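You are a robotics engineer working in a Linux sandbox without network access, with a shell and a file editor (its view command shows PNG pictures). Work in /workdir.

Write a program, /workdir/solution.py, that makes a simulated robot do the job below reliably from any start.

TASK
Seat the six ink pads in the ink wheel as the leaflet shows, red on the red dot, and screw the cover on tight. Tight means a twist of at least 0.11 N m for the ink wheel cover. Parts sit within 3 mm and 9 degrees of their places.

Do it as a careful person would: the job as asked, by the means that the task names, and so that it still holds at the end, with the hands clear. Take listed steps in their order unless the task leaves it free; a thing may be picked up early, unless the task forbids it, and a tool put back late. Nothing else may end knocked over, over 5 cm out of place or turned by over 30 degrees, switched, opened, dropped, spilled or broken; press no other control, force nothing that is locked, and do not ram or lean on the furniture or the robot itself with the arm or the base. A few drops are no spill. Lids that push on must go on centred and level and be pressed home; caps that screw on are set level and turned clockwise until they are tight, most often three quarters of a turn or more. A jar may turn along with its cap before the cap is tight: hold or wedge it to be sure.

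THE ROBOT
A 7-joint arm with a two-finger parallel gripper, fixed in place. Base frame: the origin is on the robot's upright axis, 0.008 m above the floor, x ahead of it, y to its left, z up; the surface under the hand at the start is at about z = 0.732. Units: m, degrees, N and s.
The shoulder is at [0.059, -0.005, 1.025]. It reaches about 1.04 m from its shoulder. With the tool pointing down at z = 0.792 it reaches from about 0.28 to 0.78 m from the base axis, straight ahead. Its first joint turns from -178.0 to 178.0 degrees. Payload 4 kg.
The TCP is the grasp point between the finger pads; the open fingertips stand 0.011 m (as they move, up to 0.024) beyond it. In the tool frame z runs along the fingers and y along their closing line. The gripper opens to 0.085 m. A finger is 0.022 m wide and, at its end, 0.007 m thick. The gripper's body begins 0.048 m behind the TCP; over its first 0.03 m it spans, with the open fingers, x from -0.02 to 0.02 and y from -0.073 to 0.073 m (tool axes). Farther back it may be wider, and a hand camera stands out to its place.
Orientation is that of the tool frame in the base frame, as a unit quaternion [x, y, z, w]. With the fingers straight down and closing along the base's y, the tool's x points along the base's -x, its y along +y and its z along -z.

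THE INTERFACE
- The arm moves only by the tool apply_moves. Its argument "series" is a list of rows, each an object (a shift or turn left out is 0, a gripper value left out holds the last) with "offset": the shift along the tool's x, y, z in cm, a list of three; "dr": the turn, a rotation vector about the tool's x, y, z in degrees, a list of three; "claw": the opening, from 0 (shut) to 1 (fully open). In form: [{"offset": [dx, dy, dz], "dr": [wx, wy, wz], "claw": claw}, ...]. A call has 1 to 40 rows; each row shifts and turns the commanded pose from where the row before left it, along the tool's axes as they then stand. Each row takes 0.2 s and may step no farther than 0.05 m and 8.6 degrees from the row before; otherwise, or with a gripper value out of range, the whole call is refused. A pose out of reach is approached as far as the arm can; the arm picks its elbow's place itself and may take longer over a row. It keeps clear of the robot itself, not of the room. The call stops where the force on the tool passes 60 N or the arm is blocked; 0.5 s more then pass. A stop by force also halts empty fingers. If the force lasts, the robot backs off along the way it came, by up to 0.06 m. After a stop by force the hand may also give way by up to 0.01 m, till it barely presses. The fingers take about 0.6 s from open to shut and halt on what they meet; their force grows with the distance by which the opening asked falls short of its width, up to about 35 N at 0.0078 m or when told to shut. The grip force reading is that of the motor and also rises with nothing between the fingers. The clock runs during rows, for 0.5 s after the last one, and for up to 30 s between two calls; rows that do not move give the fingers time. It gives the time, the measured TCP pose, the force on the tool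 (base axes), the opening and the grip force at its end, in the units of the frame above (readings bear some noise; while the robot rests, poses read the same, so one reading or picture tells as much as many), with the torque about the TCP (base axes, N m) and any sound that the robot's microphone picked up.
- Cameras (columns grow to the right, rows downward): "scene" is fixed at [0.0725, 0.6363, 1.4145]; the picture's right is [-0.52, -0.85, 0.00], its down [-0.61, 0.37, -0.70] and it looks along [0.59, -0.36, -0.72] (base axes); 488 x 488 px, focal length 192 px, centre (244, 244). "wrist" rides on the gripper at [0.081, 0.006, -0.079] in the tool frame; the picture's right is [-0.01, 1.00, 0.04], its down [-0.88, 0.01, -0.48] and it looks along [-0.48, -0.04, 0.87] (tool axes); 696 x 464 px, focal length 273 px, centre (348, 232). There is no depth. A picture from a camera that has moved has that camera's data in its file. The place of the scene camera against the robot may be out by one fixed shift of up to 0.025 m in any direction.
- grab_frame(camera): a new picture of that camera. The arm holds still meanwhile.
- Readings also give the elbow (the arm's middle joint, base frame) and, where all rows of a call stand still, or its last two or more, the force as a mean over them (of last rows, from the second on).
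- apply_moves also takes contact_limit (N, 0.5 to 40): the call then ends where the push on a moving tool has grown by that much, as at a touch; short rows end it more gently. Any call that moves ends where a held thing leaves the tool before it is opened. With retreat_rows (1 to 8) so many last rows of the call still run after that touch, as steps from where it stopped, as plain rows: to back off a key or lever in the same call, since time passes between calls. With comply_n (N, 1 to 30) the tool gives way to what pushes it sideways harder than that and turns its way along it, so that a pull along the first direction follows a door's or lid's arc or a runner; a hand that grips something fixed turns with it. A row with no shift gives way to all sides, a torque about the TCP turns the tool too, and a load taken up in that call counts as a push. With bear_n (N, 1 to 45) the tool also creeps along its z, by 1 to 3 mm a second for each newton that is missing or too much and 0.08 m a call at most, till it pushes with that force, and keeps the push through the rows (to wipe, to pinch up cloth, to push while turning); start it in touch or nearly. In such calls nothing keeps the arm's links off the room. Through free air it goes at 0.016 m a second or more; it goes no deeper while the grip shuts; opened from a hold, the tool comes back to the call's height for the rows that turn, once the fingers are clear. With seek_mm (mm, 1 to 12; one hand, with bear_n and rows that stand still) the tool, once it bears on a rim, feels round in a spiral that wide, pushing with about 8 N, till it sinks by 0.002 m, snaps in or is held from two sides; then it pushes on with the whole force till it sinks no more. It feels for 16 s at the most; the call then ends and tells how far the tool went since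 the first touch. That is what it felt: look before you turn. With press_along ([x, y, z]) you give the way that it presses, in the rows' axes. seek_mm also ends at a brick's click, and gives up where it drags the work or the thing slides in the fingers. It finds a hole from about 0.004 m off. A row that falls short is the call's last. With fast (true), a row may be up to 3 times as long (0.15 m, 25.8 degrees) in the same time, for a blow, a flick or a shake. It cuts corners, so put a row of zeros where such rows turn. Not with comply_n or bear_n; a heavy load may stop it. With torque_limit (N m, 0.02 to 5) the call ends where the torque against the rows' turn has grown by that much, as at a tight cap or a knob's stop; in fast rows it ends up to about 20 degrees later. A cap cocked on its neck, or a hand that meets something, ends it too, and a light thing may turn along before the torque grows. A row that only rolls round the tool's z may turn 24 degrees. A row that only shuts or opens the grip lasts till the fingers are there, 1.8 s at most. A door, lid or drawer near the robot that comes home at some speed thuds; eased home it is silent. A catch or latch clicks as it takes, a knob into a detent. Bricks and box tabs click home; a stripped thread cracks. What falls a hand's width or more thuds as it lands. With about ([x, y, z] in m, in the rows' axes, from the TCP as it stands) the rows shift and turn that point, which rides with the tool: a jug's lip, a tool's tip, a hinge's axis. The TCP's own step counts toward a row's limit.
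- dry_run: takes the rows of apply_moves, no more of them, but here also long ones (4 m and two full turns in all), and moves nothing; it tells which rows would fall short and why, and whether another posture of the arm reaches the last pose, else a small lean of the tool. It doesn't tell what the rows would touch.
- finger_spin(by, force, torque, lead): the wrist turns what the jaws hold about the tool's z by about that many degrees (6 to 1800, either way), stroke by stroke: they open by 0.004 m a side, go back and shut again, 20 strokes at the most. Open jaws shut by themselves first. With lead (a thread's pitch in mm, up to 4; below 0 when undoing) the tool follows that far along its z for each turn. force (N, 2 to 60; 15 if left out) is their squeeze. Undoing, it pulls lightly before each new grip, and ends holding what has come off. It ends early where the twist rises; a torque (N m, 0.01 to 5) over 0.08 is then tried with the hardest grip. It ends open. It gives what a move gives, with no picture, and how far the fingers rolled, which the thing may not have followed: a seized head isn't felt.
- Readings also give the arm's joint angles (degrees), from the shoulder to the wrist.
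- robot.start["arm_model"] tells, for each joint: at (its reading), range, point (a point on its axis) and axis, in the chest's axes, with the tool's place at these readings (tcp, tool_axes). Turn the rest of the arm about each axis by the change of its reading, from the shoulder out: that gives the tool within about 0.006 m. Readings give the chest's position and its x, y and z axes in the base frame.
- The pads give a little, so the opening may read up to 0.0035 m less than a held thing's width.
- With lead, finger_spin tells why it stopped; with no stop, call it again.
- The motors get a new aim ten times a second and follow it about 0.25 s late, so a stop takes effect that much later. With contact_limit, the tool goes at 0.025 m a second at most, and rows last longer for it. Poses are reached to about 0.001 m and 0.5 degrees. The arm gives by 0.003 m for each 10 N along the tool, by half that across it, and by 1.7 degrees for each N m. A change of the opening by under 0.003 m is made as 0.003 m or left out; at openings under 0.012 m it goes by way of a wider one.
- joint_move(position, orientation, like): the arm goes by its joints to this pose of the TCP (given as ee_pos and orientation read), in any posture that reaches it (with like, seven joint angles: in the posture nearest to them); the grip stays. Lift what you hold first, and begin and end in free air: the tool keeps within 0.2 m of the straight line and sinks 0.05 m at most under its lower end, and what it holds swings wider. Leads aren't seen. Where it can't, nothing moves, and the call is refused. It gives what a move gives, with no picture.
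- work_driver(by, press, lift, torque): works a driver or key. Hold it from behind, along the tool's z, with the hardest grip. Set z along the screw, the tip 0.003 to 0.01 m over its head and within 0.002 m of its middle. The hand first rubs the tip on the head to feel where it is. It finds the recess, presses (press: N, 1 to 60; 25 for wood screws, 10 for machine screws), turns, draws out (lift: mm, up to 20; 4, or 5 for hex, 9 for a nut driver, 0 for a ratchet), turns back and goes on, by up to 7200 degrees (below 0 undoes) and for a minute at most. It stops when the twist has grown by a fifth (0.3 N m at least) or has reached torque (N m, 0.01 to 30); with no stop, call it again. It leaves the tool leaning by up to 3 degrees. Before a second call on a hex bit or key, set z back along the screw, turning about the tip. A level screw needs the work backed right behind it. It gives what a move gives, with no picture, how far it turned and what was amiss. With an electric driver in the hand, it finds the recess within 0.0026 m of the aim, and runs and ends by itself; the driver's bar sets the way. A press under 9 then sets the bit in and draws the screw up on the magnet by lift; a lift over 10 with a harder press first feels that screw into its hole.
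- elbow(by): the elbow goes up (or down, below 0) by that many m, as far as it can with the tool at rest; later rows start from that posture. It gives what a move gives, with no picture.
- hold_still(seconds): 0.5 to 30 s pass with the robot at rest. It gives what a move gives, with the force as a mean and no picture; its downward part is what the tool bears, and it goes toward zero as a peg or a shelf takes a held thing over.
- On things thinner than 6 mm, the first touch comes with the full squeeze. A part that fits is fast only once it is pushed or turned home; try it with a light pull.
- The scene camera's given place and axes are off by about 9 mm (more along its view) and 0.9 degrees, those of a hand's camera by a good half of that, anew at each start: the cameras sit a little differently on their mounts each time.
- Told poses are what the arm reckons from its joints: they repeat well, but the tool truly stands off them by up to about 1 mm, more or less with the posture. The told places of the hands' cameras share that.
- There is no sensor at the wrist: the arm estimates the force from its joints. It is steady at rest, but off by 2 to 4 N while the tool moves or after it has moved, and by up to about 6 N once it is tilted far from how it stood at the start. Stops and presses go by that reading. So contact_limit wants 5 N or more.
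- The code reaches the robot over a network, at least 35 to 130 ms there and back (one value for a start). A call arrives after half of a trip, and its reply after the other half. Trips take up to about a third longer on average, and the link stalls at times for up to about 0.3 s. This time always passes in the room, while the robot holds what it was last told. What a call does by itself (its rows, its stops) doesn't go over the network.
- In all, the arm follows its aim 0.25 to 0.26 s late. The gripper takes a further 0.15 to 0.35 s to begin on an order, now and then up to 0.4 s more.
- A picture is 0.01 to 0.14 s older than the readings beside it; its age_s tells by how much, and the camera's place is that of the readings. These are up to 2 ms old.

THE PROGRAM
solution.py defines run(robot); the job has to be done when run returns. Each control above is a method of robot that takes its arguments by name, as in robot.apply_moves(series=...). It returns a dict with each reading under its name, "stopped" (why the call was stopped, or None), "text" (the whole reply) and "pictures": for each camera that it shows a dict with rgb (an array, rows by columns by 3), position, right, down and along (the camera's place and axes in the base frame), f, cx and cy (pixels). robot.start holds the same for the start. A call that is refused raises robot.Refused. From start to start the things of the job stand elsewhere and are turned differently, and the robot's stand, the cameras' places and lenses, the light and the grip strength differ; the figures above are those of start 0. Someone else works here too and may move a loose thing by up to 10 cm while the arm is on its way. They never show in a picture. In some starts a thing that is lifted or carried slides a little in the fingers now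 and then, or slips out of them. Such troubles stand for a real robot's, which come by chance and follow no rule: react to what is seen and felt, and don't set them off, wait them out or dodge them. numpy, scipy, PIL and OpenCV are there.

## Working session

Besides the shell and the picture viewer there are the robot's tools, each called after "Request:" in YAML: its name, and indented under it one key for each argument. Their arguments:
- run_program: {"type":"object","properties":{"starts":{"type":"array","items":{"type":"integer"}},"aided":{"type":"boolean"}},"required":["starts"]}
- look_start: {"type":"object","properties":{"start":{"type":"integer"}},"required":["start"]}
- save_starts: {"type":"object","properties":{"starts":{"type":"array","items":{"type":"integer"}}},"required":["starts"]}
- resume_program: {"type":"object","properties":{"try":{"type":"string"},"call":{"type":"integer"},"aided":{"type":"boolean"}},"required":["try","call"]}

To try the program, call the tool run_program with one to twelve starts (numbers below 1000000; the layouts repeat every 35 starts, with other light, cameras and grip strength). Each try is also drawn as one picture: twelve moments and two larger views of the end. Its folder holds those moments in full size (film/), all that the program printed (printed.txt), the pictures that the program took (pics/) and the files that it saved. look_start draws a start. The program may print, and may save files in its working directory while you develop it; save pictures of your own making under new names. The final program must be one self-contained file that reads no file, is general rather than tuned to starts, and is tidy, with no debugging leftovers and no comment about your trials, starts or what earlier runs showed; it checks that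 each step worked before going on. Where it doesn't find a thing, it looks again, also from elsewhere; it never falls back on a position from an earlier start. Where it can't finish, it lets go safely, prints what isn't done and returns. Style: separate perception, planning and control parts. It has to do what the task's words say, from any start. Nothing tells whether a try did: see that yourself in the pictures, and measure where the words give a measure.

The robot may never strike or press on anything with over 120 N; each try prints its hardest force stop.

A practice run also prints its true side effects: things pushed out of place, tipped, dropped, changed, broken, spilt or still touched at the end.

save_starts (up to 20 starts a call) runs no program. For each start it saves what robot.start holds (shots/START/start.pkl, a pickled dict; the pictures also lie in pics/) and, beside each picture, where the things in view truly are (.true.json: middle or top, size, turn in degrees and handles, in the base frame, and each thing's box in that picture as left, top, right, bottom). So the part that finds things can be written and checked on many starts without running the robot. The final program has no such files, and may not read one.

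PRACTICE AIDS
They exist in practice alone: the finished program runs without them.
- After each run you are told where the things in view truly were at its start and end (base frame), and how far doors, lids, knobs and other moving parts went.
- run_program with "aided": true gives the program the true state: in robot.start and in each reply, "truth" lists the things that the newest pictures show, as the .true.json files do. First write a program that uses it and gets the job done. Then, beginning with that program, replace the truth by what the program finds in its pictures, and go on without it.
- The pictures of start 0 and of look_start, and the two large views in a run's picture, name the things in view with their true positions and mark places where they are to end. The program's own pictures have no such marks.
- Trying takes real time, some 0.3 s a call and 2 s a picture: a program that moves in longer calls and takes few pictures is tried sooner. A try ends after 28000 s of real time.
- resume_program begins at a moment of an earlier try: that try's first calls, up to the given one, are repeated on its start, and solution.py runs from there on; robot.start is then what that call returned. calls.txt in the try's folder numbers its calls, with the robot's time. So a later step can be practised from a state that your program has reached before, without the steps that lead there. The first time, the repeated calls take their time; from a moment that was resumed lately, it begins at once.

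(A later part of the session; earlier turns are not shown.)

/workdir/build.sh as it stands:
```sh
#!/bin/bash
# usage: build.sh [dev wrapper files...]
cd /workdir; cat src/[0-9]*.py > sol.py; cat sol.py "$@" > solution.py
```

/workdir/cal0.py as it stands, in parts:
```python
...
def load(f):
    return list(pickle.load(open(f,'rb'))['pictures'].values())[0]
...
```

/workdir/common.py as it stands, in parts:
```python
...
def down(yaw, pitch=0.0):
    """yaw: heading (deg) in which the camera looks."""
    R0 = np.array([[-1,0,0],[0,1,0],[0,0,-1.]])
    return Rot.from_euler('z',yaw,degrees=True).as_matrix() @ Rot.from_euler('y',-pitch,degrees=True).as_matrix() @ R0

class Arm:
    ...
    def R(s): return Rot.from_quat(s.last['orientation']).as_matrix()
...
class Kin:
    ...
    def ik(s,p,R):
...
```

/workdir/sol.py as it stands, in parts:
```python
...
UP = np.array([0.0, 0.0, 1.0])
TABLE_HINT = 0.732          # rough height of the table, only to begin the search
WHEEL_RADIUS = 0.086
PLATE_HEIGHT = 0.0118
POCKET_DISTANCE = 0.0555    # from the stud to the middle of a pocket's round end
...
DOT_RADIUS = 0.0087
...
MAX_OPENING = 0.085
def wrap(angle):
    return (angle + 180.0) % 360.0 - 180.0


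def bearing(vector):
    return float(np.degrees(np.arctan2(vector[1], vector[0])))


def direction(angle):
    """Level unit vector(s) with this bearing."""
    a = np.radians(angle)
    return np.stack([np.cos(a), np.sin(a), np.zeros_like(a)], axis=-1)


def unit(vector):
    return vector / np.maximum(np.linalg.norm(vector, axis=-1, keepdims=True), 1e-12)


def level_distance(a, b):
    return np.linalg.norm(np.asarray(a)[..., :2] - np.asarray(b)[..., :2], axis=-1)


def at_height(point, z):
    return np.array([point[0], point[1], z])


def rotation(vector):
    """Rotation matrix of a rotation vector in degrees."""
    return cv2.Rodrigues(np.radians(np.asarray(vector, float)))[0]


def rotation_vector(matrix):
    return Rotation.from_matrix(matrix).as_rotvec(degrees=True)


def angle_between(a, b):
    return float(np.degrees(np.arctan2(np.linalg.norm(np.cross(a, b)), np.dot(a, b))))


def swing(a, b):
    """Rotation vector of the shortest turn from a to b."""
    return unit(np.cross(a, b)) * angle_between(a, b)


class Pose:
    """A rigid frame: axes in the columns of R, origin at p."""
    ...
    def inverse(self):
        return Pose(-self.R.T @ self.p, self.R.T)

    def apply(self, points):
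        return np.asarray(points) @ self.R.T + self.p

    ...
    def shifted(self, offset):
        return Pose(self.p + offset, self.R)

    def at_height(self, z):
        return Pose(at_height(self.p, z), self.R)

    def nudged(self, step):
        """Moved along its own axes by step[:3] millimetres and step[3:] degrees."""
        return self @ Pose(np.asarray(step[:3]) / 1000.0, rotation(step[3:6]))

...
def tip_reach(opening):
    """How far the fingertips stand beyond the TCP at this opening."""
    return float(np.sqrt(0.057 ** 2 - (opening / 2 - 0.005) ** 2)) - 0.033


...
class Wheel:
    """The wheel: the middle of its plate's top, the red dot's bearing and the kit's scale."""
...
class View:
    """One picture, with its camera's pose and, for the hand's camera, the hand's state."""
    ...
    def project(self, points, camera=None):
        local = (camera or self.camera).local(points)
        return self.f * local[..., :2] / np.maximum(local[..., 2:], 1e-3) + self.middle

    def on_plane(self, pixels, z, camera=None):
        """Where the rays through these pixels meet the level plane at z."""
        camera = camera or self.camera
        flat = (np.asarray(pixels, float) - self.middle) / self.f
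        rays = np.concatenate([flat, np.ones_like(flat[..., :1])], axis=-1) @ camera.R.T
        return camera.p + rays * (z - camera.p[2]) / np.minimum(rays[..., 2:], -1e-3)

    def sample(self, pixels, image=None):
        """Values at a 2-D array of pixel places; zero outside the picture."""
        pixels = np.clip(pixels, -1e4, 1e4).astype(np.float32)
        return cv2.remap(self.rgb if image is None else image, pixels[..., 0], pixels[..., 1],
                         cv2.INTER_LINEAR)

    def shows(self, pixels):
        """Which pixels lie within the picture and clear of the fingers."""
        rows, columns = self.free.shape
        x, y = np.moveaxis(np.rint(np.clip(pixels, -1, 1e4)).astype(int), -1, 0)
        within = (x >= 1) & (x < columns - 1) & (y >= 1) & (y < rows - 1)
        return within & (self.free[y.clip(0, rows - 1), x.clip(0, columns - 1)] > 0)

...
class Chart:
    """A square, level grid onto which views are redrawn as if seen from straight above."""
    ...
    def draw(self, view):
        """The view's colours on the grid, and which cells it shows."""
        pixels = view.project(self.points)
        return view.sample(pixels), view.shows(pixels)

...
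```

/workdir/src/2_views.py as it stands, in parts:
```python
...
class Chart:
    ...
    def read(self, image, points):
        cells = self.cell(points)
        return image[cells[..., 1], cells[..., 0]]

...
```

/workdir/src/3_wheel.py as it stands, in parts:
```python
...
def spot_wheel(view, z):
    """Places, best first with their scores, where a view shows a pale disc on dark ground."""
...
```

```bash
cd /workdir; cat >> src/3_wheel.py <<'E'
def fit_circle(points, radius=None):
    """Middle and radius of the level circle through most of the points, and their misses."""
    xy = points[:, :2]
    best, rng = None, np.random.default_rng(0)
    for _ in range(60):
        three = xy[rng.choice(len(xy), 3, replace=False)]
        terms = np.linalg.lstsq(np.c_[2 * three, np.ones(3)], (three ** 2).sum(axis=1), rcond=None)[0]
        distances = np.linalg.norm(xy - terms[:2], axis=1)
        size = radius or np.linalg.norm(three[0] - terms[:2])
        cost = np.minimum(abs(distances - size), 0.002).sum()
        if best is None or cost < best[0]:
            best = cost, np.r_[terms[:2], size]

    def misses(x):
        return np.linalg.norm(xy - x[:2], axis=1) - (radius or x[2])

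    x = least_squares(misses, best[1], loss="cauchy", f_scale=0.0004, x_scale=0.001).x
    return at_height(x, points[0, 2]), radius or x[2], misses(x)


def trace_rim(view, centre, radius, search):
    """Pixels, with their outward normals, where the plate's pale top ends against the ground."""
    spokes = direction(np.arange(0.0, 360.0, 2.0))
    spokes = spokes[spokes @ (view.camera.p - centre) < radius]
    guess = view.project(centre + radius * spokes)
    outward = view.project(centre + (radius + 0.001) * spokes) - guess
    pixels_per_metre = 1000.0 * np.linalg.norm(outward, axis=1)
    outward = unit(outward)
    span = np.maximum(search * pixels_per_metre, 2.5)
    steps = np.arange(-span.max() - 5.0, span.max() + 5.0, 0.5)
    lines = guess[:, None] + steps[:, None] * outward[:, None]
    paleness = view.sample(lines).min(axis=2)
    shown = ndimage.minimum_filter1d(view.shows(lines), 19, axis=1)
    fall = ndimage.correlate1d(np.log(paleness + 10.0), np.r_[[1 / 8] * 8, 0.0, [-1 / 8] * 8], axis=1)
    fall = fall * shown * (abs(steps) <= span[:, None])
    rough = steps[fall.argmax(axis=1)]
    slope = np.maximum(-np.gradient(paleness, axis=1), 0.0) ** 2 * (abs(steps - rough[:, None]) <= 2.5)
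    exact = slope @ steps / (slope.sum(axis=1) + 1e-9)
    good = fall.max(axis=1) > max(0.15, 0.4 * np.percentile(fall.max(axis=1), 80))
    return (guess + exact[:, None] * outward)[good], outward[good]


@dataclass
class Rim:
    """The wheel's outline in one view, as a circle on an assumed plane and as pixels."""
    centre: np.ndarray
    radius: float
    pixels: np.ndarray
    outward: np.ndarray


def find_rim(view, centre, radius, search):
    for span in (search, 0.002):
        pixels, outward = trace_rim(view, centre, radius, span)
        if len(pixels) < 40:
            return None
        centre, radius, misses = fit_circle(view.on_plane(pixels, centre[2]))
        if not 0.7 < radius / WHEEL_RADIUS < 1.4:
            return None
    good = abs(misses) < 0.0015
    return Rim(centre, radius, pixels[good], outward[good]) if good.sum() >= 40 else None


def find_dot(view, rim):
    """The red dot's middle on the rim's plane, or None."""
    scale = rim.radius / WHEEL_RADIUS
    chart = Chart(rim.centre, rim.radius, 0.0005)
    rgb, shown = chart.draw(view)
    band = abs(level_distance(chart.points, rim.centre) - POCKET_DISTANCE * scale) < 0.016
    redness = (rgb[..., 0] - rgb[..., 1]) / (rgb[..., 0] + 10.0)
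    count, _, stats, middles = cv2.connectedComponentsWithStats(np.uint8((redness > 0.35) & band & shown))
    area = np.pi * (DOT_RADIUS * scale / chart.step) ** 2
    dots = [chart.point(middles[k]) for k in range(1, count) if 0.65 < stats[k, 4] / area < 1.3]
    return dots[0] if len(dots) == 1 else None


def calibrate(sightings, plate_z=None):
    """Solve for the hand camera's mounting error and the wheel from (view, rim, dot) triples.

    plate_z is the plate's height as found by touch. Returns the error (mm and degrees),
    the wheel and the misfit of the worst view in millimetres.
    """
    _, rim, dot = sightings[0]
    first = np.r_[np.zeros(6), 1000 * rim.centre, bearing(dot - rim.centre), 100 * rim.radius / WHEEL_RADIUS, 0.0]
    dot_pixels = [view.project(dot) for view, _, dot in sightings]

    def wheel_of(x):
        return Wheel(x[6:9] / 1000, x[9], x[10] / 100)

    def misfits(x):
        wheel, glare = wheel_of(x), x[11]
        z = wheel.centre[2]
        for (view, rim, _), dot_pixel in zip(sightings, dot_pixels):
            camera = view.told.nudged(x[:6])
            edge = view.on_plane(rim.pixels - glare * rim.outward, z, camera)
            yield (1000 * (level_distance(edge, wheel.centre) - wheel.radius),
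                   1000 * (view.on_plane(dot_pixel, z, camera) - wheel.seat(0).p)[:2])

    def residuals(x):
        touch = 0.0 if plate_z is None else 10.0 * (x[8] - 1000 * plate_z)
        parts = [np.r_[np.sign(edge) * 0.3 * np.sqrt(2 * np.hypot(1, edge / 0.3) - 2), 4 * dot]
                 for edge, dot in misfits(x)]
        return np.concatenate(parts + [x[:3] / 20, x[3:6] / 2, [x[11] / 2, touch]])

    x = least_squares(residuals, first).x
    worst = max(max(np.percentile(abs(edge), 80), np.linalg.norm(dot)) for edge, dot in misfits(x))
    return x[:6], wheel_of(x), worst


E
cat > src/6_kinematics.py <<'E'
# =====================================================================================
# Planning
# =====================================================================================

FINGERS_DOWN = np.diag([-1.0, 1.0, -1.0])


def hand_pose(point, heading, lean=(0.0, 0.0, 0.0)):
    """Fingers down with the camera looking toward the heading, then leant by a rotation vector."""
    return Pose(point, rotation(lean) @ rotation(UP * heading) @ FINGERS_DOWN)


def heading_and_lean(pose):
    lean = swing(-UP, pose.R[:, 2])
    return bearing(-(rotation(-lean) @ pose.R)[:, 0]), lean


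class Kinematics:
    """The arm with its elbow up, in the upright plane through shoulder and wrist."""

    def __init__(self, start):
        model = start["arm_model"]
        chest = Pose(start["chest position"], np.array(start["chest axes"]).T)
        self.shoulder, elbow, wrist = chest.apply(np.array(model["point"])[[1, 3, 5]])
        self.upper = np.linalg.norm(elbow - self.shoulder)
        self.fore = np.linalg.norm(wrist - elbow)
        self.hand = np.linalg.norm(chest.apply(model["tcp"]) - wrist)

    def azimuth(self, point):
        return bearing(point - self.shoulder)

    def heading(self, point, roll):
        """The heading that the last joint gives at this roll, with the fingers down."""
        return self.azimuth(point) + 180.0 + roll

    def roll(self, pose):
        return wrap(heading_and_lean(pose)[0] - self.heading(pose.p, 0.0))

    def to_wrist(self, pose):
        return pose.p - self.hand * pose.R[:, 2] - self.shoulder

    def spare_reach(self, pose):
        return self.upper + self.fore - 0.015 - np.linalg.norm(self.to_wrist(pose))

    def joints(self, pose):
        arm = self.to_wrist(pose)
        cosine = (arm @ arm - self.upper ** 2 - self.fore ** 2) / (2 * self.upper * self.fore)
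        bend = np.arccos(np.clip(cosine, -1.0, 1.0))
        raised = np.arctan2(self.fore * np.sin(bend), self.upper + self.fore * np.cos(bend))
        turn, pitch, bend = bearing(arm), angle_between(arm, UP) - np.degrees(raised), np.degrees(bend)
        wrist = (rotation(UP * turn) @ rotation((0.0, pitch + bend, 0.0))).T @ pose.R
        return np.array([turn, pitch, 0.0, bend, -bearing(wrist[:, 2]), angle_between(wrist[:, 2], UP),
                         bearing(wrist[2])])

    def comfortable(self, pose):
        """Whether the pose keeps every joint well off its limits and singular places."""
        q = self.joints(pose)
        return self.spare_reach(pose) >= 0 and q[3] < 140 and 12 < q[5] < 110 and abs(q[4]) < 150 and abs(q[6]) < 163

    def within_reach(self, pose, pivot):
        """The pose, leant about the pivot toward the arm as far as the reach demands."""
        axis = direction(self.azimuth(pivot) - 90.0)
        for lean in range(0, 60):
            turn = rotation(axis * lean)
            leant = Pose(pivot + turn @ (pose.p - pivot), turn @ pose.R)
            if self.spare_reach(leant) >= 0:
                break
        return leant

    def path(self, start, goal, step):
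        """Poses on the straight way to the goal; the roll never crosses the last joint's stop."""
        (_, lean0), (_, lean1) = heading_and_lean(start), heading_and_lean(goal)
        roll0, roll1 = self.roll(start), self.roll(goal)

        def between(t):
            point = start.p + t * (goal.p - start.p)
            return hand_pose(point, self.heading(point, roll0 + t * (roll1 - roll0)), lean0 + t * (lean1 - lean0))

        count = max(1, int(np.ceil(np.linalg.norm(goal.p - start.p) / step)), int(abs(roll1 - roll0) / 90) + 1)
        while True:
            poses = [between(t) for t in np.linspace(0.0, 1.0, count + 1)]
            turn = max(np.linalg.norm(rotation_vector(a.R.T @ b.R)) for a, b in zip(poses, poses[1:]))
            if turn <= 8.0:
                return poses[1:]
            count = int(np.ceil(count * turn / 7.9))


E
cat > src/8_arm.py <<'E'
# =====================================================================================
# Control
# =====================================================================================

class Failure(Exception):
    """The job can't go on."""


class Arm:
    """Moves the hand to poses and keeps track of the pose that it was last told."""

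    def __init__(self, robot):
        self.robot = robot
        self.kinematics = Kinematics(robot.start)
        self.reading = robot.start
        self.aim = self.pose
        self.mount_error = np.zeros(6)

    @property
    def pose(self):
        return Pose(self.reading["ee_pos"], Rotation.from_quat(self.reading["orientation"]).as_matrix())

    @property
    def opening(self):
        return self.reading["width"]

    def look(self):
        picture = self.robot.grab_frame(camera="wrist")["pictures"]["wrist"]
        return View(picture, self.pose, self.opening, self.mount_error)

    def follow(self, poses, rest=0, **limits):
        """Go through the poses and rest for some rows; False if the arm was stopped on the way."""
        poses = list(poses) + [poses[-1]] * rest
        for first in range(0, len(poses), 40):
            rows = []
            for pose in poses[first:first + 40]:
                step = self.aim.inverse() @ pose
                rows.append({"offset": np.round(100 * step.p, 5).tolist(),
                             "dr": np.round(rotation_vector(step.R), 4).tolist()})
                self.aim = pose
            self.reading = self.robot.apply_moves(series=rows, **limits)
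            if self.reading["stopped"] or np.linalg.norm(self.pose.p - self.aim.p) > 0.006:
                self.aim = self.pose
                return False
        return True

    def move(self, goal, step=0.035, rest=1, **limits):
        return self.follow(self.kinematics.path(self.aim, goal, step), rest, **limits)

    def straighten(self, goal):
        """Go to a pose in free air by the joints, ending with the elbow up."""
        self.reading = self.robot.joint_move(position=goal.p.tolist(),
                                             orientation=Rotation.from_matrix(goal.R).as_quat().tolist(),
                                             like=self.kinematics.joints(goal).tolist())
        self.aim = self.pose if self.reading["stopped"] else goal

    def grip(self, opening):
        self.reading = self.robot.apply_moves(series=[{"claw": min(1.0, opening / MAX_OPENING)}])

    def feel(self, goal, force=6.0):
        """Creep toward the goal; True if the hand met something."""
        return not self.move(goal, step=0.0015, rest=0, contact_limit=force)


E
mkdir -p dev; cat > dev/rec.py <<'E'

# ---- dev wrapper ----
import pickle as _pk, time as _time
class _Rec:
    def __init__(s,robot):
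        s._r=robot; s.start=robot.start; s.Refused=robot.Refused; s.last=robot.start; s.n=0; s.k=0; s.log=open('moves.txt','w'); s.truth=robot.start.get('truth',[]); s.tag=''
    def __getattr__(s,name):
        f=getattr(s._r,name)
        def call(**k):
            import sys
            r=f(**k); s.n+=1
            fr=sys._getframe(1);st=[]
            while fr and fr.f_code.co_name!='run': st.append(fr.f_code.co_name);fr=fr.f_back
            st='<'.join(st)
            if name=='grab_frame':
                s.truth=r.get('truth',[])
                pic=dict(list(r['pictures'].values())[0]); pic['rgb']=cv2.imencode('.png',np.asarray(pic['rgb']))[1]
                _pk.dump({'pic':pic,'cam':k['camera'],'reading':{a:b for a,b in s.last.items() if a not in('pictures','truth')},'truth':r.get('truth'),'call':s.n,'stack':st,'tag':s.tag},open(f'v{s.k:03d}.pkl','wb'))
                print(s.n,'PIC',s.k,st,file=s.log,flush=True); s.k+=1
            else:
                s.last=r
                extra=[l for l in r['text'].split('\n') if not l.startswith(('t:','ee_pos','orient','force','mean force','wrist_t','width','finger_f','joint','elbow','chest'))]
                print(s.n,name[:6],{a:(len(b) if a=='series' else b) for a,b in k.items() if a not in('position','orientation','like')},'t',r['t'],r['ee_pos'],'F',r['force'],'Tz',r['wrist_torque'][2],'w',r['width'],'q',[int(round(q)) for q in r['joint angles']],' '.join(e[:90] for e in extra),st,file=s.log,flush=True)
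            return r
        return call
E
cat > dev/collect.py <<'E'
def run(robot):
    robot=_Rec(robot); arm=Arm(robot); kin=arm.kinematics; s=robot.start
    z=TABLE_HINT+0.025
    c=sorted(spot_wheel(View(s['pictures']['scene']),z)+spot_wheel(View(s['pictures']['wrist'],arm.pose,arm.opening),z),key=lambda a:-a[0])[0][1]
    arm.grip(0)
    p=at_height(kin.shoulder+0.42*direction(kin.azimuth(c)),z+0.3)
    arm.straighten(hand_pose(p,kin.heading(p,135)))
    S=[];robot.tag='cal'
    for roll,h,ahead in [(135,.23,.03),(45,.23,.03),(-45,.23,.03),(-135,.23,.03),(-120,.10,.03),(0,.10,.03),(120,.10,.03)]:
        H=kin.heading(c,roll)
        arm.move(kin.within_reach(hand_pose(c+UP*h+ahead*direction(H),H),c),rest=2)
        v=arm.look(); rim=find_rim(v,spot_wheel(v,z)[0][1] if h>.2 else c,WHEEL_RADIUS,0.022); dot=rim and find_dot(v,rim)
        if dot is None: print('no dot',rim is None); continue
        S.append((v,rim,dot))
        c=rim.centre
        if len(S)>=4:
            arm.mount_error,wheel,worst=calibrate(S); c=wheel.centre; z=c[2]
    seat=min((wheel.seat(k) for k in range(1,6)),key=lambda p:level_distance(p.p,kin.shoulder))
    g=hand_pose(seat.p+UP*tip_reach(0),kin.heading(seat.p,120))
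    arm.move(g.shifted(UP*0.06));arm.move(g.shifted(UP*0.018));hit=arm.feel(g.shifted(-UP*0.018),5)
    z=arm.pose.p[2]-tip_reach(0); z0=wheel.centre[2]
    arm.move(g.shifted(UP*0.1))
    arm.mount_error,wheel,worst=calibrate(S,z);c=wheel.centre
    _pk.dump((arm.mount_error,wheel.centre,wheel.yaw,wheel.scale),open('cal.pkl','wb'))
    print(hit,np.round(1000*(z0-z),1),np.round(worst,2))
    T=[]
    for k in range(4):
        for t in _pk.load(open(f'v{k:03d}.pkl','rb'))['truth']:
            if not any(t['name']==u['name'] and level_distance(t['centre'],u['centre'])<.01 for u in T): T.append(t)
    mat=min([t for t in T if t['name']=='project board'],key=lambda t:level_distance(t['centre'],c))
    N=mat['yaw']+90
    robot.tag='leaf'
    H=kin.heading(c,min(160,(N-kin.heading(c,0))%360))
    arm.move(hand_pose(c+UP*0.13+0.03*direction(N),H,direction(N-90)*35),rest=2);arm.look()
    arm.move(hand_pose(c+UP*0.13,H));arm.grip(0.045)
    for t in [t for t in T if t['name']=='petal ink pad']+[t for t in T if t['name']=='ink wheel cover']:
        p=np.array(t['centre']);robot.tag=t['name']
        for roll,h,ahead in [(150,.06,.04),(100,.055,-.005)]:
            H=kin.heading(p,roll)
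            if 'cover' in t['name']: h+=.02
            if (p-c)@direction(N)>0.09: ahead-=.03
            arm.move(kin.within_reach(hand_pose(p+UP*(h+.015)+ahead*direction(H),H),p),rest=2);arm.look()
E
./build.sh dev/rec.py dev/collect.py; cat > t.py <<'E'
from sol import *
import pickle,common
np.set_printoptions(precision=1,suppress=True,linewidth=200)
s=pickle.load(open('shots/0/start.pkl','rb'));k=common.Kin(s);K=Kinematics(s)
for h,l in((90,(0,0,0)),(-80,(20,10,0)),(200,(-30,10,0))):
    P=hand_pose([.6,.2,.8],h,l);print(K.joints(P),k.ik(P.p,P.R)[0],K.roll(P),heading_and_lean(P))
P=hand_pose([.8,.4,.8],200);print(K.within_reach(P,P.p).R[:,2],K.spare_reach(K.within_reach(P,P.p)))
S=[]
for i in range(9):
    r=pickle.load(open(f'runs/005_start0/r{i}.pkl','rb'));v=View(pickle.load(open(f'runs/005_start0/w{i}.pkl','rb'))['pictures']['wrist'],Pose(r['ee_pos'],Rotation.from_quat(r['orientation']).as_matrix()),r['width'])
    rim=find_rim(v,spot_wheel(v,.757)[0][1],WHEEL_RADIUS,.022);S.append((v,rim,find_dot(v,rim)))
np.set_printoptions(precision=4)
print(calibrate(S));print(calibrate(S,.7743-tip_reach(0)),tip_reach(0),tip_reach(.085))
E
python3 t.py
```

```text
[  20.8   50.3    0.    75.5   -0.    54.2 -110.8] [  20.2   50.     0.    76.3    0.    53.8 -110.2] -110.7773617698208 (90.0, array([ 0., -0.,  0.]))
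[  9.6  54.9   0.   70.  -23.9  64.  102.7] [  9.   54.7   0.   70.6 -23.8  63.9 103.4] 79.2226382301792 (-80.0, array([20., 10., -0.]))
[ 31.2  70.2   0.   39.   19.9  95.6 -13.7] [ 30.8  69.5   0.   40.7  20.1  94.5 -13.6] -0.7773617698208 (-160.0, array([-30.,  10.,   0.]))
[ 0.4  0.2 -0.9] 0.004099474780583701
(array([-2.8683,  0.6414,  6.5478, -0.1603,  0.0848, -0.8204]), Wheel(centre=array([0.6243, 0.204 , 0.7505]), yaw=np.float64(-4.953362245820752), scale=np.float64(1.0361066423774887)), np.float64(0.3251936565379828))
(array([-2.8688,  0.6535,  6.5361, -0.1596,  0.0849, -0.8208]), Wheel(centre=array([0.6243, 0.204 , 0.7505]), yaw=np.float64(-4.952879985394942), scale=np.float64(1.0360684594468803)), np.float64(0.32547611746392896)) 0.023780278266313563 0.009927264063762549
```

```bash
cd /workdir; python3 - <<'E'
s=open('src/6_kinematics.py').read()
s=s.replace("""        self.shoulder, elbow, wrist = chest.apply(np.array(model["point"])[[1, 3, 5]])
""","""        turret, shoulder, elbow, wrist = chest.apply(np.array(model["point"])[[0, 1, 3, 5]])
        self.shoulder = at_height(turret, shoulder[2])
""").replace("np.linalg.norm(elbow - self.shoulder)","np.linalg.norm(elbow - shoulder)")
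open('src/6_kinematics.py','w').write(s)
E
./build.sh dev/rec.py dev/collect.py; python3 t.py | head -3
```

```text
[  20.3   50.     0.    76.3   -0.    53.8 -110.3] [  20.2   50.     0.    76.3    0.    53.8 -110.2] -110.33592429162698 (90.0, array([ 0., -0.,  0.]))
[  9.1  54.7   0.   70.6 -23.8  63.8 103.3] [  9.   54.7   0.   70.6 -23.8  63.9 103.4] 79.66407570837305 (-80.0, array([20., 10., -0.]))
[ 30.9  69.5   0.   40.7  20.   94.5 -13.7] [ 30.8  69.5   0.   40.7  20.1  94.5 -13.6] -0.33592429162695225 (-160.0, array([-30.,  10.,   0.]))
```

Request:
run_program:
  starts: [1,2,4,6,7,9,11,13,16,17,23,24]
  aided: true

```text
start 1: the program ran to its end; ended at 81 s after 52 calls; force stops 0; side effects: none; picture: runs/010_start1/film.png
truly, at the start (base frame, m): ink wheel base middle [0.645, 0.222, 0.769], turned -109.0 degrees; petal ink pad middle [0.637, 0.046, 0.757], turned 49.0 degrees; petal ink pad middle [0.624, -0.02, 0.757], turned -75.0 degrees; petal ink pad middle [0.503, 0.077, 0.754], turned -128.0 degrees; petal ink pad middle [0.476, 0.248, 0.751], turned -40.0 degrees; petal ink pad middle [0.805, -0.081, 0.751], turned 100.0 degrees; petal ink pad middle [0.674, -0.04, 0.757], turned -67.0 degrees; ink wheel cover middle [0.679, 0.412, 0.771], turned 87.0 degrees
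truly, at the end (base frame, m): ink wheel base middle [0.645, 0.222, 0.769], turned -109.0 degrees; petal ink pad middle [0.637, 0.046, 0.757], turned 49.0 degrees; petal ink pad middle [0.624, -0.02, 0.757], turned -75.0 degrees; petal ink pad middle [0.503, 0.077, 0.754], turned -128.0 degrees; petal ink pad middle [0.476, 0.248, 0.751], turned -40.0 degrees; petal ink pad middle [0.805, -0.081, 0.751], turned 100.0 degrees; petal ink pad middle [0.674, -0.04, 0.757], turned -67.0 degrees; ink wheel cover middle [0.679, 0.412, 0.771], turned 87.0 degrees; project board middle [0.648, 0.214, 0.744], turned -93.0 degrees; ink wheel leaflet middle [0.9, 0.189, 0.872], turned -92.0 degrees
False 15.9 0.41

start 2: the program ran to its end; ended at 87 s after 52 calls; force stops 0; side effects: none; picture: runs/010_start2/film.png
truly, at the start (base frame, m): ink wheel base middle [0.658, 0.098, 0.766], turned -90.0 degrees; petal ink pad middle [0.619, -0.188, 0.752], turned -175.0 degrees; petal ink pad middle [0.471, 0.108, 0.748], turned -78.0 degrees; petal ink pad middle [0.424, -0.067, 0.748], turned 103.0 degrees; petal ink pad middle [0.668, -0.146, 0.755], turned 3.0 degrees; petal ink pad middle [0.602, -0.031, 0.755], turned 153.0 degrees; ink wheel cover middle [0.685, 0.332, 0.767], turned 131.0 degrees; letter o block middle [0.528, -0.225, 0.761], turned -93.0 degrees; letter k block middle [0.584, -0.232, 0.761], turned -104.0 degrees; letter t block middle [0.522, -0.276, 0.761], turned -88.0 degrees; project board middle [0.656, 0.097, 0.742], turned -97.0 degrees; letter e block middle [0.64, -0.238, 0.761], turned -95.0 degrees; heart block middle [0.578, -0.283, 0.761], turned -100.0 degrees; letter y block middle [0.634, -0.29, 0.761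], turned -91.0 degrees
truly, at the end (base frame, m): ink wheel base middle [0.658, 0.098, 0.766], turned -90.0 degrees; petal ink pad middle [0.619, -0.188, 0.752], turned -175.0 degrees; petal ink pad middle [0.471, 0.108, 0.748], turned -78.0 degrees; petal ink pad middle [0.424, -0.067, 0.748], turned 103.0 degrees; petal ink pad middle [0.668, -0.146, 0.755], turned 3.0 degrees; petal ink pad middle [0.602, -0.031, 0.755], turned 153.0 degrees; ink wheel cover middle [0.685, 0.332, 0.767], turned 131.0 degrees; project board middle [0.656, 0.097, 0.742], turned -97.0 degrees; ink wheel leaflet middle [0.919, 0.104, 0.867], turned -102.0 degrees
True -6.8 0.43

start 4: the program ran to its end; ended at 81 s after 52 calls; force stops 0; side effects: none; picture: runs/010_start4/film.png
truly, at the start (base frame, m): ink wheel base middle [0.622, 0.266, 0.769], turned -96.0 degrees; petal ink pad middle [0.734, 0.021, 0.758], turned -132.0 degrees; petal ink pad middle [0.615, 0.001, 0.758], turned 16.0 degrees; petal ink pad middle [0.436, 0.205, 0.751], turned -27.0 degrees; petal ink pad middle [0.624, 0.065, 0.758], turned 93.0 degrees; petal ink pad middle [0.571, 0.001, 0.758], turned -42.0 degrees; petal ink pad middle [0.684, -0.024, 0.754], turned 36.0 degrees; ink wheel cover middle [0.646, 0.45, 0.771], turned -8.0 degrees
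truly, at the end (base frame, m): ink wheel base middle [0.622, 0.266, 0.769], turned -96.0 degrees; petal ink pad middle [0.734, 0.021, 0.758], turned -132.0 degrees; petal ink pad middle [0.615, 0.001, 0.758], turned 16.0 degrees; petal ink pad middle [0.436, 0.205, 0.751], turned -27.0 degrees; petal ink pad middle [0.624, 0.065, 0.758], turned 93.0 degrees; petal ink pad middle [0.571, 0.001, 0.758], turned -42.0 degrees; petal ink pad middle [0.684, -0.024, 0.754], turned 36.0 degrees; ink wheel cover middle [0.646, 0.45, 0.771], turned -8.0 degrees; project board middle [0.627, 0.253, 0.745], turned -88.0 degrees; ink wheel leaflet middle [0.905, 0.205, 0.881], turned -88.0 degrees
True 16.3 0.28

start 6: the program ran to its end; ended at 100 s after 52 calls; force stops 0; side effects: none; picture: runs/010_start6/film.png
truly, at the start (base frame, m): ink wheel base middle [0.618, 0.304, 0.769], turned -70.0 degrees; petal ink pad middle [0.618, 0.094, 0.757], turned 31.0 degrees; petal ink pad middle [0.72, 0.155, 0.757], turned 131.0 degrees; petal ink pad middle [0.426, 0.248, 0.75], turned 10.0 degrees; petal ink pad middle [0.492, 0.058, 0.755], turned 63.0 degrees; petal ink pad middle [0.737, 0.02, 0.757], turned -120.0 degrees; petal ink pad middle [0.608, 0.052, 0.757], turned 7.0 degrees; ink wheel cover middle [0.62, 0.494, 0.77], turned 104.0 degrees; letter t block middle [0.549, -0.054, 0.763], turned -74.0 degrees; letter o block middle [0.542, 0.0, 0.763], turned -79.0 degrees; heart block middle [0.608, -0.048, 0.763], turned -86.0 degrees; letter k block middle [0.602, 0.007, 0.763], turned -90.0 degrees; letter y block middle [0.667, -0.041, 0.763], turned -77.0 degrees; letter e block middle [0.661, 0.014, 0.763], turned -81.0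 degrees; type holder middle [0.619, -0.231, 0.765], turned -83.0 degrees; project board middle [0.664, -0.226, 0.744], turned -83.0 degrees
truly, at the end (base frame, m): ink wheel base middle [0.618, 0.304, 0.769], turned -70.0 degrees; petal ink pad middle [0.618, 0.094, 0.757], turned 31.0 degrees; petal ink pad middle [0.72, 0.155, 0.757], turned 131.0 degrees; petal ink pad middle [0.426, 0.248, 0.75], turned 10.0 degrees; petal ink pad middle [0.492, 0.058, 0.755], turned 63.0 degrees; petal ink pad middle [0.608, 0.052, 0.757], turned 7.0 degrees; ink wheel cover middle [0.62, 0.494, 0.77], turned 104.0 degrees; project board middle [0.599, 0.33, 0.744], turned -83.0 degrees; ink wheel leaflet middle [0.872, 0.362, 0.874], turned -84.0 degrees
False 15.7 0.5

start 7: the program ran to its end; ended at 94 s after 52 calls; force stops 0; side effects: none; picture: runs/010_start7/film.png
truly, at the start (base frame, m): ink wheel base middle [0.689, -0.036, 0.774], turned -83.0 degrees; petal ink pad middle [0.743, -0.193, 0.762], turned -34.0 degrees; petal ink pad middle [0.683, -0.231, 0.762], turned 144.0 degrees; petal ink pad middle [0.563, -0.221, 0.762], turned 126.0 degrees; petal ink pad middle [0.501, -0.044, 0.755], turned -51.0 degrees; petal ink pad middle [0.699, -0.273, 0.762], turned -120.0 degrees; petal ink pad middle [0.649, -0.177, 0.762], turned -19.0 degrees; ink wheel cover middle [0.676, 0.185, 0.775], turned -122.0 degrees; letter o block middle [0.594, -0.349, 0.767], turned -82.0 degrees; letter t block middle [0.598, -0.404, 0.767], turned -77.0 degrees; letter k block middle [0.653, -0.345, 0.767], turned -93.0 degrees; heart block middle [0.657, -0.4, 0.767], turned -89.0 degrees; letter e block middle [0.713, -0.341, 0.767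], turned -84.0 degrees; letter y block middle [0.717, -0.395, 0.767], turned -80.0 degrees; project board middle [0.664, -0.012, 0.748], turned -87.0 degrees; thumb nut middle [0.778, -0.376, 0.757], turned 94.0 degrees
truly, at the end (base frame, m): ink wheel base middle [0.689, -0.036, 0.774], turned -83.0 degrees; petal ink pad middle [0.743, -0.193, 0.762], turned -34.0 degrees; petal ink pad middle [0.683, -0.231, 0.762], turned 144.0 degrees; petal ink pad middle [0.563, -0.221, 0.762], turned 126.0 degrees; petal ink pad middle [0.501, -0.044, 0.755], turned -51.0 degrees; petal ink pad middle [0.699, -0.273, 0.762], turned -120.0 degrees; petal ink pad middle [0.649, -0.177, 0.762], turned -19.0 degrees; ink wheel cover middle [0.676, 0.185, 0.775], turned -122.0 degrees; project board middle [0.664, -0.012, 0.748], turned -87.0 degrees; ink wheel leaflet middle [0.957, -0.04, 0.879], turned -91.0 degrees
False 16.7 0.46

start 9: the program ran to its end; ended at 79 s after 52 calls; force stops 0; side effects: none; picture: runs/010_start9/film.png
truly, at the start (base frame, m): ink wheel base middle [0.575, 0.31, 0.768], turned -107.0 degrees; petal ink pad middle [0.688, -0.019, 0.755], turned -82.0 degrees; petal ink pad middle [0.718, 0.158, 0.752], turned -132.0 degrees; petal ink pad middle [0.496, 0.021, 0.752], turned 68.0 degrees; petal ink pad middle [0.561, 0.188, 0.755], turned -50.0 degrees; petal ink pad middle [0.724, 0.277, 0.751], turned 25.0 degrees; petal ink pad middle [0.456, 0.207, 0.755], turned -89.0 degrees; ink wheel cover middle [0.584, 0.568, 0.769], turned 65.0 degrees; project board middle [0.588, 0.332, 0.741], turned -93.0 degrees
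truly, at the end (base frame, m): ink wheel base middle [0.575, 0.31, 0.768], turned -107.0 degrees; petal ink pad middle [0.688, -0.019, 0.755], turned -82.0 degrees; petal ink pad middle [0.718, 0.158, 0.752], turned -132.0 degrees; petal ink pad middle [0.496, 0.021, 0.752], turned 68.0 degrees; petal ink pad middle [0.456, 0.207, 0.755], turned -89.0 degrees; ink wheel cover middle [0.584, 0.568, 0.769], turned 65.0 degrees; project board middle [0.588, 0.332, 0.741], turned -93.0 degrees; ink wheel leaflet middle [0.875, 0.245, 0.876], turned -95.0 degrees
True 0.3 0.35

start 11: the program ran to its end; ended at 92 s after 52 calls; force stops 0; side effects: none; picture: runs/010_start11/film.png
truly, at the start (base frame, m): ink wheel base middle [0.604, 0.208, 0.769], turned -101.0 degrees; petal ink pad middle [0.576, -0.036, 0.755], turned 122.0 degrees; petal ink pad middle [0.732, 0.087, 0.756], turned 104.0 degrees; petal ink pad middle [0.461, 0.188, 0.752], turned 114.0 degrees; petal ink pad middle [0.573, 0.093, 0.758], turned 172.0 degrees; petal ink pad middle [0.466, 0.055, 0.755], turned -18.0 degrees; petal ink pad middle [0.763, -0.04, 0.752], turned -107.0 degrees; ink wheel cover middle [0.631, 0.402, 0.771], turned 74.0 degrees; letter t block middle [0.501, -0.151, 0.764], turned -83.0 degrees; letter o block middle [0.503, -0.099, 0.764], turned -88.0 degrees; heart block middle [0.558, -0.153, 0.764], turned -95.0 degrees; type holder middle [0.542, -0.326, 0.765], turned -92.0 degrees; letter k block middle [0.56, -0.101, 0.764], turned -99.0 degrees; letter y block middle [0.614, -0.155, 0.764], turned -86.0 degrees; project board middle [0.584, -0.328, 0.745], turned -92.0 degrees; letter e block middle [0.616, -0.103, 0.764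], turned -90.0 degrees
truly, at the end (base frame, m): ink wheel base middle [0.604, 0.208, 0.769], turned -101.0 degrees; petal ink pad middle [0.576, -0.036, 0.755], turned 122.0 degrees; petal ink pad middle [0.732, 0.087, 0.756], turned 104.0 degrees; petal ink pad middle [0.461, 0.188, 0.752], turned 114.0 degrees; petal ink pad middle [0.573, 0.093, 0.758], turned 172.0 degrees; petal ink pad middle [0.466, 0.055, 0.755], turned -18.0 degrees; petal ink pad middle [0.763, -0.04, 0.752], turned -107.0 degrees; ink wheel cover middle [0.631, 0.402, 0.771], turned 74.0 degrees; project board middle [0.605, 0.232, 0.745], turned -92.0 degrees; ink wheel leaflet middle [0.886, 0.23, 0.881], turned -93.0 degrees
True 2.8 0.37

start 13: the program ran to its end; ended at 95 s after 52 calls; force stops 0; side effects: none; picture: runs/010_start13/film.png
truly, at the start (base frame, m): ink wheel base middle [0.609, 0.132, 0.771], turned -92.0 degrees; petal ink pad middle [0.598, -0.077, 0.759], turned 156.0 degrees; petal ink pad middle [0.774, -0.137, 0.752], turned -30.0 degrees; petal ink pad middle [0.517, -0.089, 0.759], turned 46.0 degrees; petal ink pad middle [0.499, 0.176, 0.759], turned -33.0 degrees; petal ink pad middle [0.666, -0.177, 0.759], turned 110.0 degrees; petal ink pad middle [0.622, -0.015, 0.759], turned 31.0 degrees; ink wheel cover middle [0.664, 0.373, 0.773], turned -17.0 degrees; letter t block middle [0.491, -0.223, 0.764], turned -87.0 degrees; letter o block middle [0.497, -0.17, 0.764], turned -92.0 degrees; heart block middle [0.549, -0.229, 0.764], turned -99.0 degrees; letter k block middle [0.555, -0.176, 0.764], turned -103.0 degrees; letter y block middle [0.607, -0.235, 0.764], turned -90.0 degrees; letter e block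 middle [0.612, -0.182, 0.764], turned -94.0 degrees; thumb nut middle [0.669, -0.227, 0.754], turned 84.0 degrees; type holder middle [0.52, -0.406, 0.765], turned -96.0 degrees
truly, at the end (base frame, m): ink wheel base middle [0.609, 0.132, 0.771], turned -92.0 degrees; petal ink pad middle [0.598, -0.077, 0.759], turned 156.0 degrees; petal ink pad middle [0.774, -0.137, 0.752], turned -30.0 degrees; petal ink pad middle [0.517, -0.089, 0.759], turned 46.0 degrees; petal ink pad middle [0.499, 0.176, 0.759], turned -33.0 degrees; petal ink pad middle [0.666, -0.177, 0.759], turned 110.0 degrees; petal ink pad middle [0.622, -0.015, 0.759], turned 31.0 degrees; ink wheel cover middle [0.664, 0.373, 0.773], turned -17.0 degrees; project board middle [0.624, 0.146, 0.745], turned -96.0 degrees; ink wheel leaflet middle [0.898, 0.154, 0.865], turned -100.0 degrees
True -8.6 0.45

start 16: the program ran to its end; ended at 83 s after 52 calls; force stops 0; side effects: none; picture: runs/010_start16/film.png
truly, at the start (base frame, m): ink wheel base middle [0.193, -0.569, 0.776], turned -166.0 degrees; petal ink pad middle [-0.074, -0.654, 0.763], turned 168.0 degrees; petal ink pad middle [-0.01, -0.682, 0.763], turned 144.0 degrees; petal ink pad middle [-0.053, -0.551, 0.763], turned -29.0 degrees; petal ink pad middle [0.081, -0.666, 0.763], turned -15.0 degrees; petal ink pad middle [0.092, -0.454, 0.763], turned 81.0 degrees; petal ink pad middle [0.043, -0.511, 0.763], turned -86.0 degrees; ink wheel cover middle [0.383, -0.566, 0.777], turned -159.0 degrees; letter t block middle [-0.226, -0.463, 0.768], turned -173.0 degrees; letter o block middle [-0.173, -0.464, 0.768], turned -178.0 degrees; heart block middle [-0.227, -0.521, 0.768],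 turned 175.0 degrees; letter k block middle [-0.175, -0.522, 0.768], turned 171.0 degrees; letter y block middle [-0.229, -0.578, 0.768], turned -176.0 degrees; letter e block middle [-0.176, -0.579, 0.768], turned -180.0 degrees; type holder middle [-0.405, -0.506, 0.77], turned 178.0 degrees; thumb nut middle [-0.216, -0.639, 0.758], turned -2.0 degrees
truly, at the end (base frame, m): ink wheel base middle [0.193, -0.569, 0.776], turned -166.0 degrees; petal ink pad middle [-0.074, -0.654, 0.763], turned 168.0 degrees; petal ink pad middle [-0.01, -0.682, 0.763], turned 144.0 degrees; petal ink pad middle [-0.053, -0.551, 0.763], turned -29.0 degrees; petal ink pad middle [0.081, -0.666, 0.763], turned -15.0 degrees; petal ink pad middle [0.092, -0.454, 0.763], turned 81.0 degrees; petal ink pad middle [0.043, -0.511, 0.763], turned -86.0 degrees; ink wheel cover middle [0.383, -0.566, 0.777], turned -159.0 degrees; project board middle [0.18, -0.577, 0.749], turned 175.0 degrees; ink wheel leaflet middle [0.169, -0.834, 0.869], turned 177.0 degrees
True -14.1 0.32

start 17: the program ran to its end; ended at 96 s after 52 calls; force stops 0; side effects: none; picture: runs/010_start17/film.png
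truly, at the start (base frame, m): ink wheel base middle [0.37, -0.589, 0.776], turned 163.0 degrees; petal ink pad middle [0.133, -0.572, 0.76], turned -4.0 degrees; petal ink pad middle [0.122, -0.688, 0.761], turned -9.0 degrees; petal ink pad middle [0.288, -0.35, 0.756], turned -127.0 degrees; petal ink pad middle [0.216, -0.587, 0.763], turned 109.0 degrees; petal ink pad middle [0.219, -0.667, 0.763], turned -95.0 degrees; petal ink pad middle [0.369, -0.468, 0.763], turned 85.0 degrees; ink wheel cover middle [0.633, -0.591, 0.777], turned 117.0 degrees; project board middle [0.409, -0.576, 0.749], turned 179.0 degrees
truly, at the end (base frame, m): ink wheel base middle [0.37, -0.589, 0.776], turned 163.0 degrees; petal ink pad middle [0.133, -0.572, 0.76], turned -4.0 degrees; petal ink pad middle [0.122, -0.688, 0.761], turned -9.0 degrees; petal ink pad middle [0.288, -0.35, 0.756], turned -127.0 degrees; petal ink pad middle [0.216, -0.587, 0.763], turned 109.0 degrees; petal ink pad middle [0.219, -0.667, 0.763], turned -95.0 degrees; petal ink pad middle [0.369, -0.468, 0.763], turned 85.0 degrees; ink wheel cover middle [0.633, -0.591, 0.777], turned 117.0 degrees; project board middle [0.409, -0.576, 0.749], turned 179.0 degrees; ink wheel leaflet middle [0.405, -0.86, 0.881], turned -179.0 degrees
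True 2.2 1.14

start 23: the program ran to its end; ended at 80 s after 52 calls; force stops 0; side effects: none; picture: runs/010_start23/film.png
truly, at the start (base frame, m): ink wheel base middle [0.601, 0.372, 0.776], turned -84.0 degrees; petal ink pad middle [0.728, 0.182, 0.763], turned 34.0 degrees; petal ink pad middle [0.635, 0.225, 0.763], turned -160.0 degrees; petal ink pad middle [0.474, 0.32, 0.76], turned -67.0 degrees; petal ink pad middle [0.717, 0.102, 0.76], turned -105.0 degrees; petal ink pad middle [0.646, 0.147, 0.763], turned 20.0 degrees; petal ink pad middle [0.414, 0.212, 0.757], turned 66.0 degrees; ink wheel cover middle [0.603, 0.623, 0.778], turned -106.0 degrees
truly, at the end (base frame, m): ink wheel base middle [0.601, 0.372, 0.776], turned -84.0 degrees; petal ink pad middle [0.728, 0.182, 0.763], turned 34.0 degrees; petal ink pad middle [0.635, 0.225, 0.763], turned -160.0 degrees; petal ink pad middle [0.474, 0.32, 0.76], turned -67.0 degrees; petal ink pad middle [0.717, 0.102, 0.76], turned -105.0 degrees; petal ink pad middle [0.646, 0.147, 0.763], turned 20.0 degrees; petal ink pad middle [0.414, 0.212, 0.757], turned 66.0 degrees; ink wheel cover middle [0.603, 0.623, 0.778], turned -106.0 degrees; project board middle [0.61, 0.382, 0.75], turned -83.0 degrees; ink wheel leaflet middle [0.883, 0.427, 0.879], turned -80.0 degrees
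True 6.3 0.27

start 24: the program ran to its end; ended at 79 s after 52 calls; force stops 0; side effects: none; picture: runs/010_start24/film.png
truly, at the start (base frame, m): ink wheel base middle [0.706, 0.095, 0.759], turned -4.0 degrees; petal ink pad middle [0.771, -0.044, 0.747], turned 132.0 degrees; petal ink pad middle [0.726, -0.104, 0.747], turned -111.0 degrees; petal ink pad middle [0.507, 0.073, 0.74], turned 7.0 degrees; petal ink pad middle [0.669, -0.028, 0.747], turned 131.0 degrees; petal ink pad middle [0.792, 0.016, 0.747], turned 115.0 degrees; petal ink pad middle [0.505, -0.108, 0.74], turned -123.0 degrees; ink wheel cover middle [0.692, 0.36, 0.76], turned -31.0 degrees; project board middle [0.69, 0.135, 0.733], turned -83.0 degrees; letter o block middle [0.64, -0.205, 0.752], turned -79.0 degrees; letter k block middle [0.697, -0.198, 0.752], turned -90.0 degrees; letter t block middle [0.646, -0.257, 0.752], turned -74.0 degrees
truly, at the end (base frame, m): ink wheel base middle [0.706, 0.095, 0.759], turned -4.0 degrees; petal ink pad middle [0.771, -0.044, 0.747], turned 132.0 degrees; petal ink pad middle [0.726, -0.104, 0.747], turned -111.0 degrees; petal ink pad middle [0.507, 0.073, 0.74], turned 7.0 degrees; petal ink pad middle [0.669, -0.028, 0.747], turned 131.0 degrees; petal ink pad middle [0.792, 0.016, 0.747], turned 115.0 degrees; petal ink pad middle [0.505, -0.108, 0.74], turned -123.0 degrees; ink wheel cover middle [0.692, 0.36, 0.76], turned -31.0 degrees; project board middle [0.69, 0.135, 0.733], turned -83.0 degrees; ink wheel leaflet middle [0.989, 0.093, 0.864], turned -88.0 degrees
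True -0.5 0.39
```

```bash
cd /workdir; du -sh runs; df -h . | tail -1
```

```text
371M	runs
/dev/vda        252G  1.8G   80G   3% /
```

```bash
cd /workdir; cat > data.py <<'E'
import glob,pickle,os
from sol import *
np.set_printoptions(precision=3,suppress=True,linewidth=200)
def load(f,err=np.zeros(6)):
    d=pickle.load(open(f,'rb'));p=dict(d['pic']);p['rgb']=cv2.imdecode(p['rgb'],1);r=d['reading']
    v=View(p,Pose(r['ee_pos'],Rotation.from_quat(r['orientation']).as_matrix()),r['width'],err) if d['cam']=='wrist' else View(p)
    v.truth=d['truth'];v.tag=d['tag'];v.stack=d['stack'];v.file=f;v.call=d['call']
    return v
def run_views(R,cal=True):
    err,c,yaw,s=pickle.load(open(R+'/cal.pkl','rb'))
    return [load(f,err if cal else np.zeros(6)) for f in sorted(glob.glob(R+'/v*.pkl'))],Wheel(c,yaw,s)
def runs(pat): return sorted(glob.glob('runs/'+pat),key=lambda r:(r.split('_')[0],int(r.split('start')[1])))
def things(V,name=None):
    T=[]
    for v in V:
        for t in v.truth or []:
            if (name is None or t['name']==name) and not any(t['name']==u['name'] and level_distance(t['centre'],u['centre'])<.01 for u in T): T.append(t)
    return T
def sheet(ims,cols,out):
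    ims=[np.uint8(np.clip(i,0,255)) for i in ims]
    H=max(i.shape[0] for i in ims);W=max(i.shape[1] for i in ims)
    ims=[cv2.copyMakeBorder(i,0,H-i.shape[0],0,W-i.shape[1],0) for i in ims]
    while len(ims)%cols: ims.append(ims[0]*0)
    cv2.imwrite(out,np.vstack([np.hstack(ims[i:i+cols]) for i in range(0,len(ims),cols)])[...,::-1])
E
cat > t.py <<'E'
from data import *
for R in runs('010*'):
    V,w=run_views(R,False);t=things(V,'ink wheel base')[0];S=[]
    for v in V[:7]:
        rim=find_rim(v,w.centre,w.radius,.022);S.append((v,rim,find_dot(v,rim)))
    s=t['size'][0]/.172;zt=(t['centre'][2]+sum(t['foot_top_z']))/3-.022*s+PLATE_HEIGHT*s
    e,w2,worst=calibrate(S,zt);v=V[0]
    print(R[-7:],'touch-true %.1f'%(1000*(w.centre[2]-zt)),'tool frame',v.tool.R.T@v.told.R@e[:3],e[3:],(w2.centre-t['centre'])[:2]*1000,'%.1f'%wrap(w2.yaw-t['yaw']-90),'%.4f'%(w2.scale/s),'%.2f'%worst)
E
python3 t.py; grep feel runs/010_start{1,4,16}/moves.txt | cut -c1-200
```

```text
_start1 touch-true 14.3 tool frame [ 8.302 -4.319 -6.993] [-0.044  0.15  -0.573] [ 0.181 -0.583] 0.9 0.9928 0.44
_start2 touch-true 0.1 tool frame [  4.058  -2.529 -10.062] [-0.282  0.839 -1.576] [ 0.846 -0.012] 1.7 0.9974 0.42
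_start4 touch-true -0.0 tool frame [-5.069 -4.468  3.119] [ 0.275  0.909 -1.851] [0.156 1.043] 1.8 0.9941 0.32
_start6 touch-true 0.4 tool frame [ 0.799 -3.001 -1.852] [-0.234  0.227 -0.825] [ 0.79  -0.144] 0.5 0.9927 0.53
_start7 touch-true 2.6 tool frame [ 0.547 -4.78   4.079] [0.001 0.552 0.105] [ 0.514 -1.323] 0.6 0.9937 0.43
_start9 touch-true 0.3 tool frame [-2.692 -2.984  9.783] [-0.035 -0.618  0.515] [-0.057 -0.129] -1.1 0.9959 0.33
start11 touch-true -0.1 tool frame [ 4.44   6.255 -8.699] [-0.094  0.08   0.035] [-0.288 -1.051] 0.5 0.9964 0.39
start13 touch-true 0.8 tool frame [ 3.091 -0.526 -1.   ] [-0.318  0.262  0.106] [-0.882  0.122] 0.1 0.9936 0.45
start16 touch-true 0.7 tool frame [-4.087 -4.007  8.196] [ 0.052  0.503 -1.384] [-0.743  0.139] 1.3 0.9952 0.32
start17 touch-true -0.2 tool frame [-4.886 -7.388 -1.415] [ 0.095 -0.456  0.56 ] [-0.974 -0.524] -0.6 0.9980 0.39
start23 touch-true 0.7 tool frame [-7.866 -3.556  4.468] [-0.666  1.211 -1.479] [-0.309  0.821] 1.2 0.9976 0.31
start24 touch-true -0.1 tool frame [-4.737  0.264 16.855] [ 0.313  0.14  -0.477] [ 0.226 -0.398] 0.5 0.9930 0.39
runs/010_start1/moves.txt:19 apply_ {'series': 25, 'contact_limit': 5} t 36.7 [0.6026, 0.1847, 0.797] F [-0.4, 0.1, 0.2] Tz 0.18 w 0.0 q [16, 50, -5, 77, 5, 53, 117]  follow<move<feel
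runs/010_start4/moves.txt:19 apply_ {'series': 25, 'contact_limit': 5} t 36.8 [0.5691, 0.2714, 0.7833] F [-0.4, -0.8, 3.2] Tz -0.18 w 0.0 q [25, 52, -6, 76, 6, 52, 116] stopped in row 25: the force on
runs/010_start16/moves.txt:19 apply_ {'series': 25, 'contact_limit': 5} t 40.1 [0.177, -0.513, 0.7897] F [-0.9, -1.9, 0.8] Tz -0.01 w 0.0 q [-79, 46, -3, 88, 3, 46, 118] stopped in row 5: the force on
```

```bash
cd /workdir; cat > t.py <<'E'
from data import *
A=[];B=[]
for R in runs('010*'):
    V,w=run_views(R)
    ch=Chart(at_height(w.centre,w.mat_z),.42,.002)
    D=[ch.draw(v) for v in V[:4]]
    st=np.array([np.where(m[...,None],im,np.nan) for im,m in D])
    A.append(np.nan_to_num(np.nanmedian(st,0))[::-1])
    B.append(cv2.resize(V[7].rgb,None,fx=.6,fy=.6,interpolation=cv2.INTER_AREA))
sheet(A,4,'pics/a.png');sheet(B,4,'pics/b.png')
E
python3 t.py 2>/dev/null
```

```text
(no output)
```

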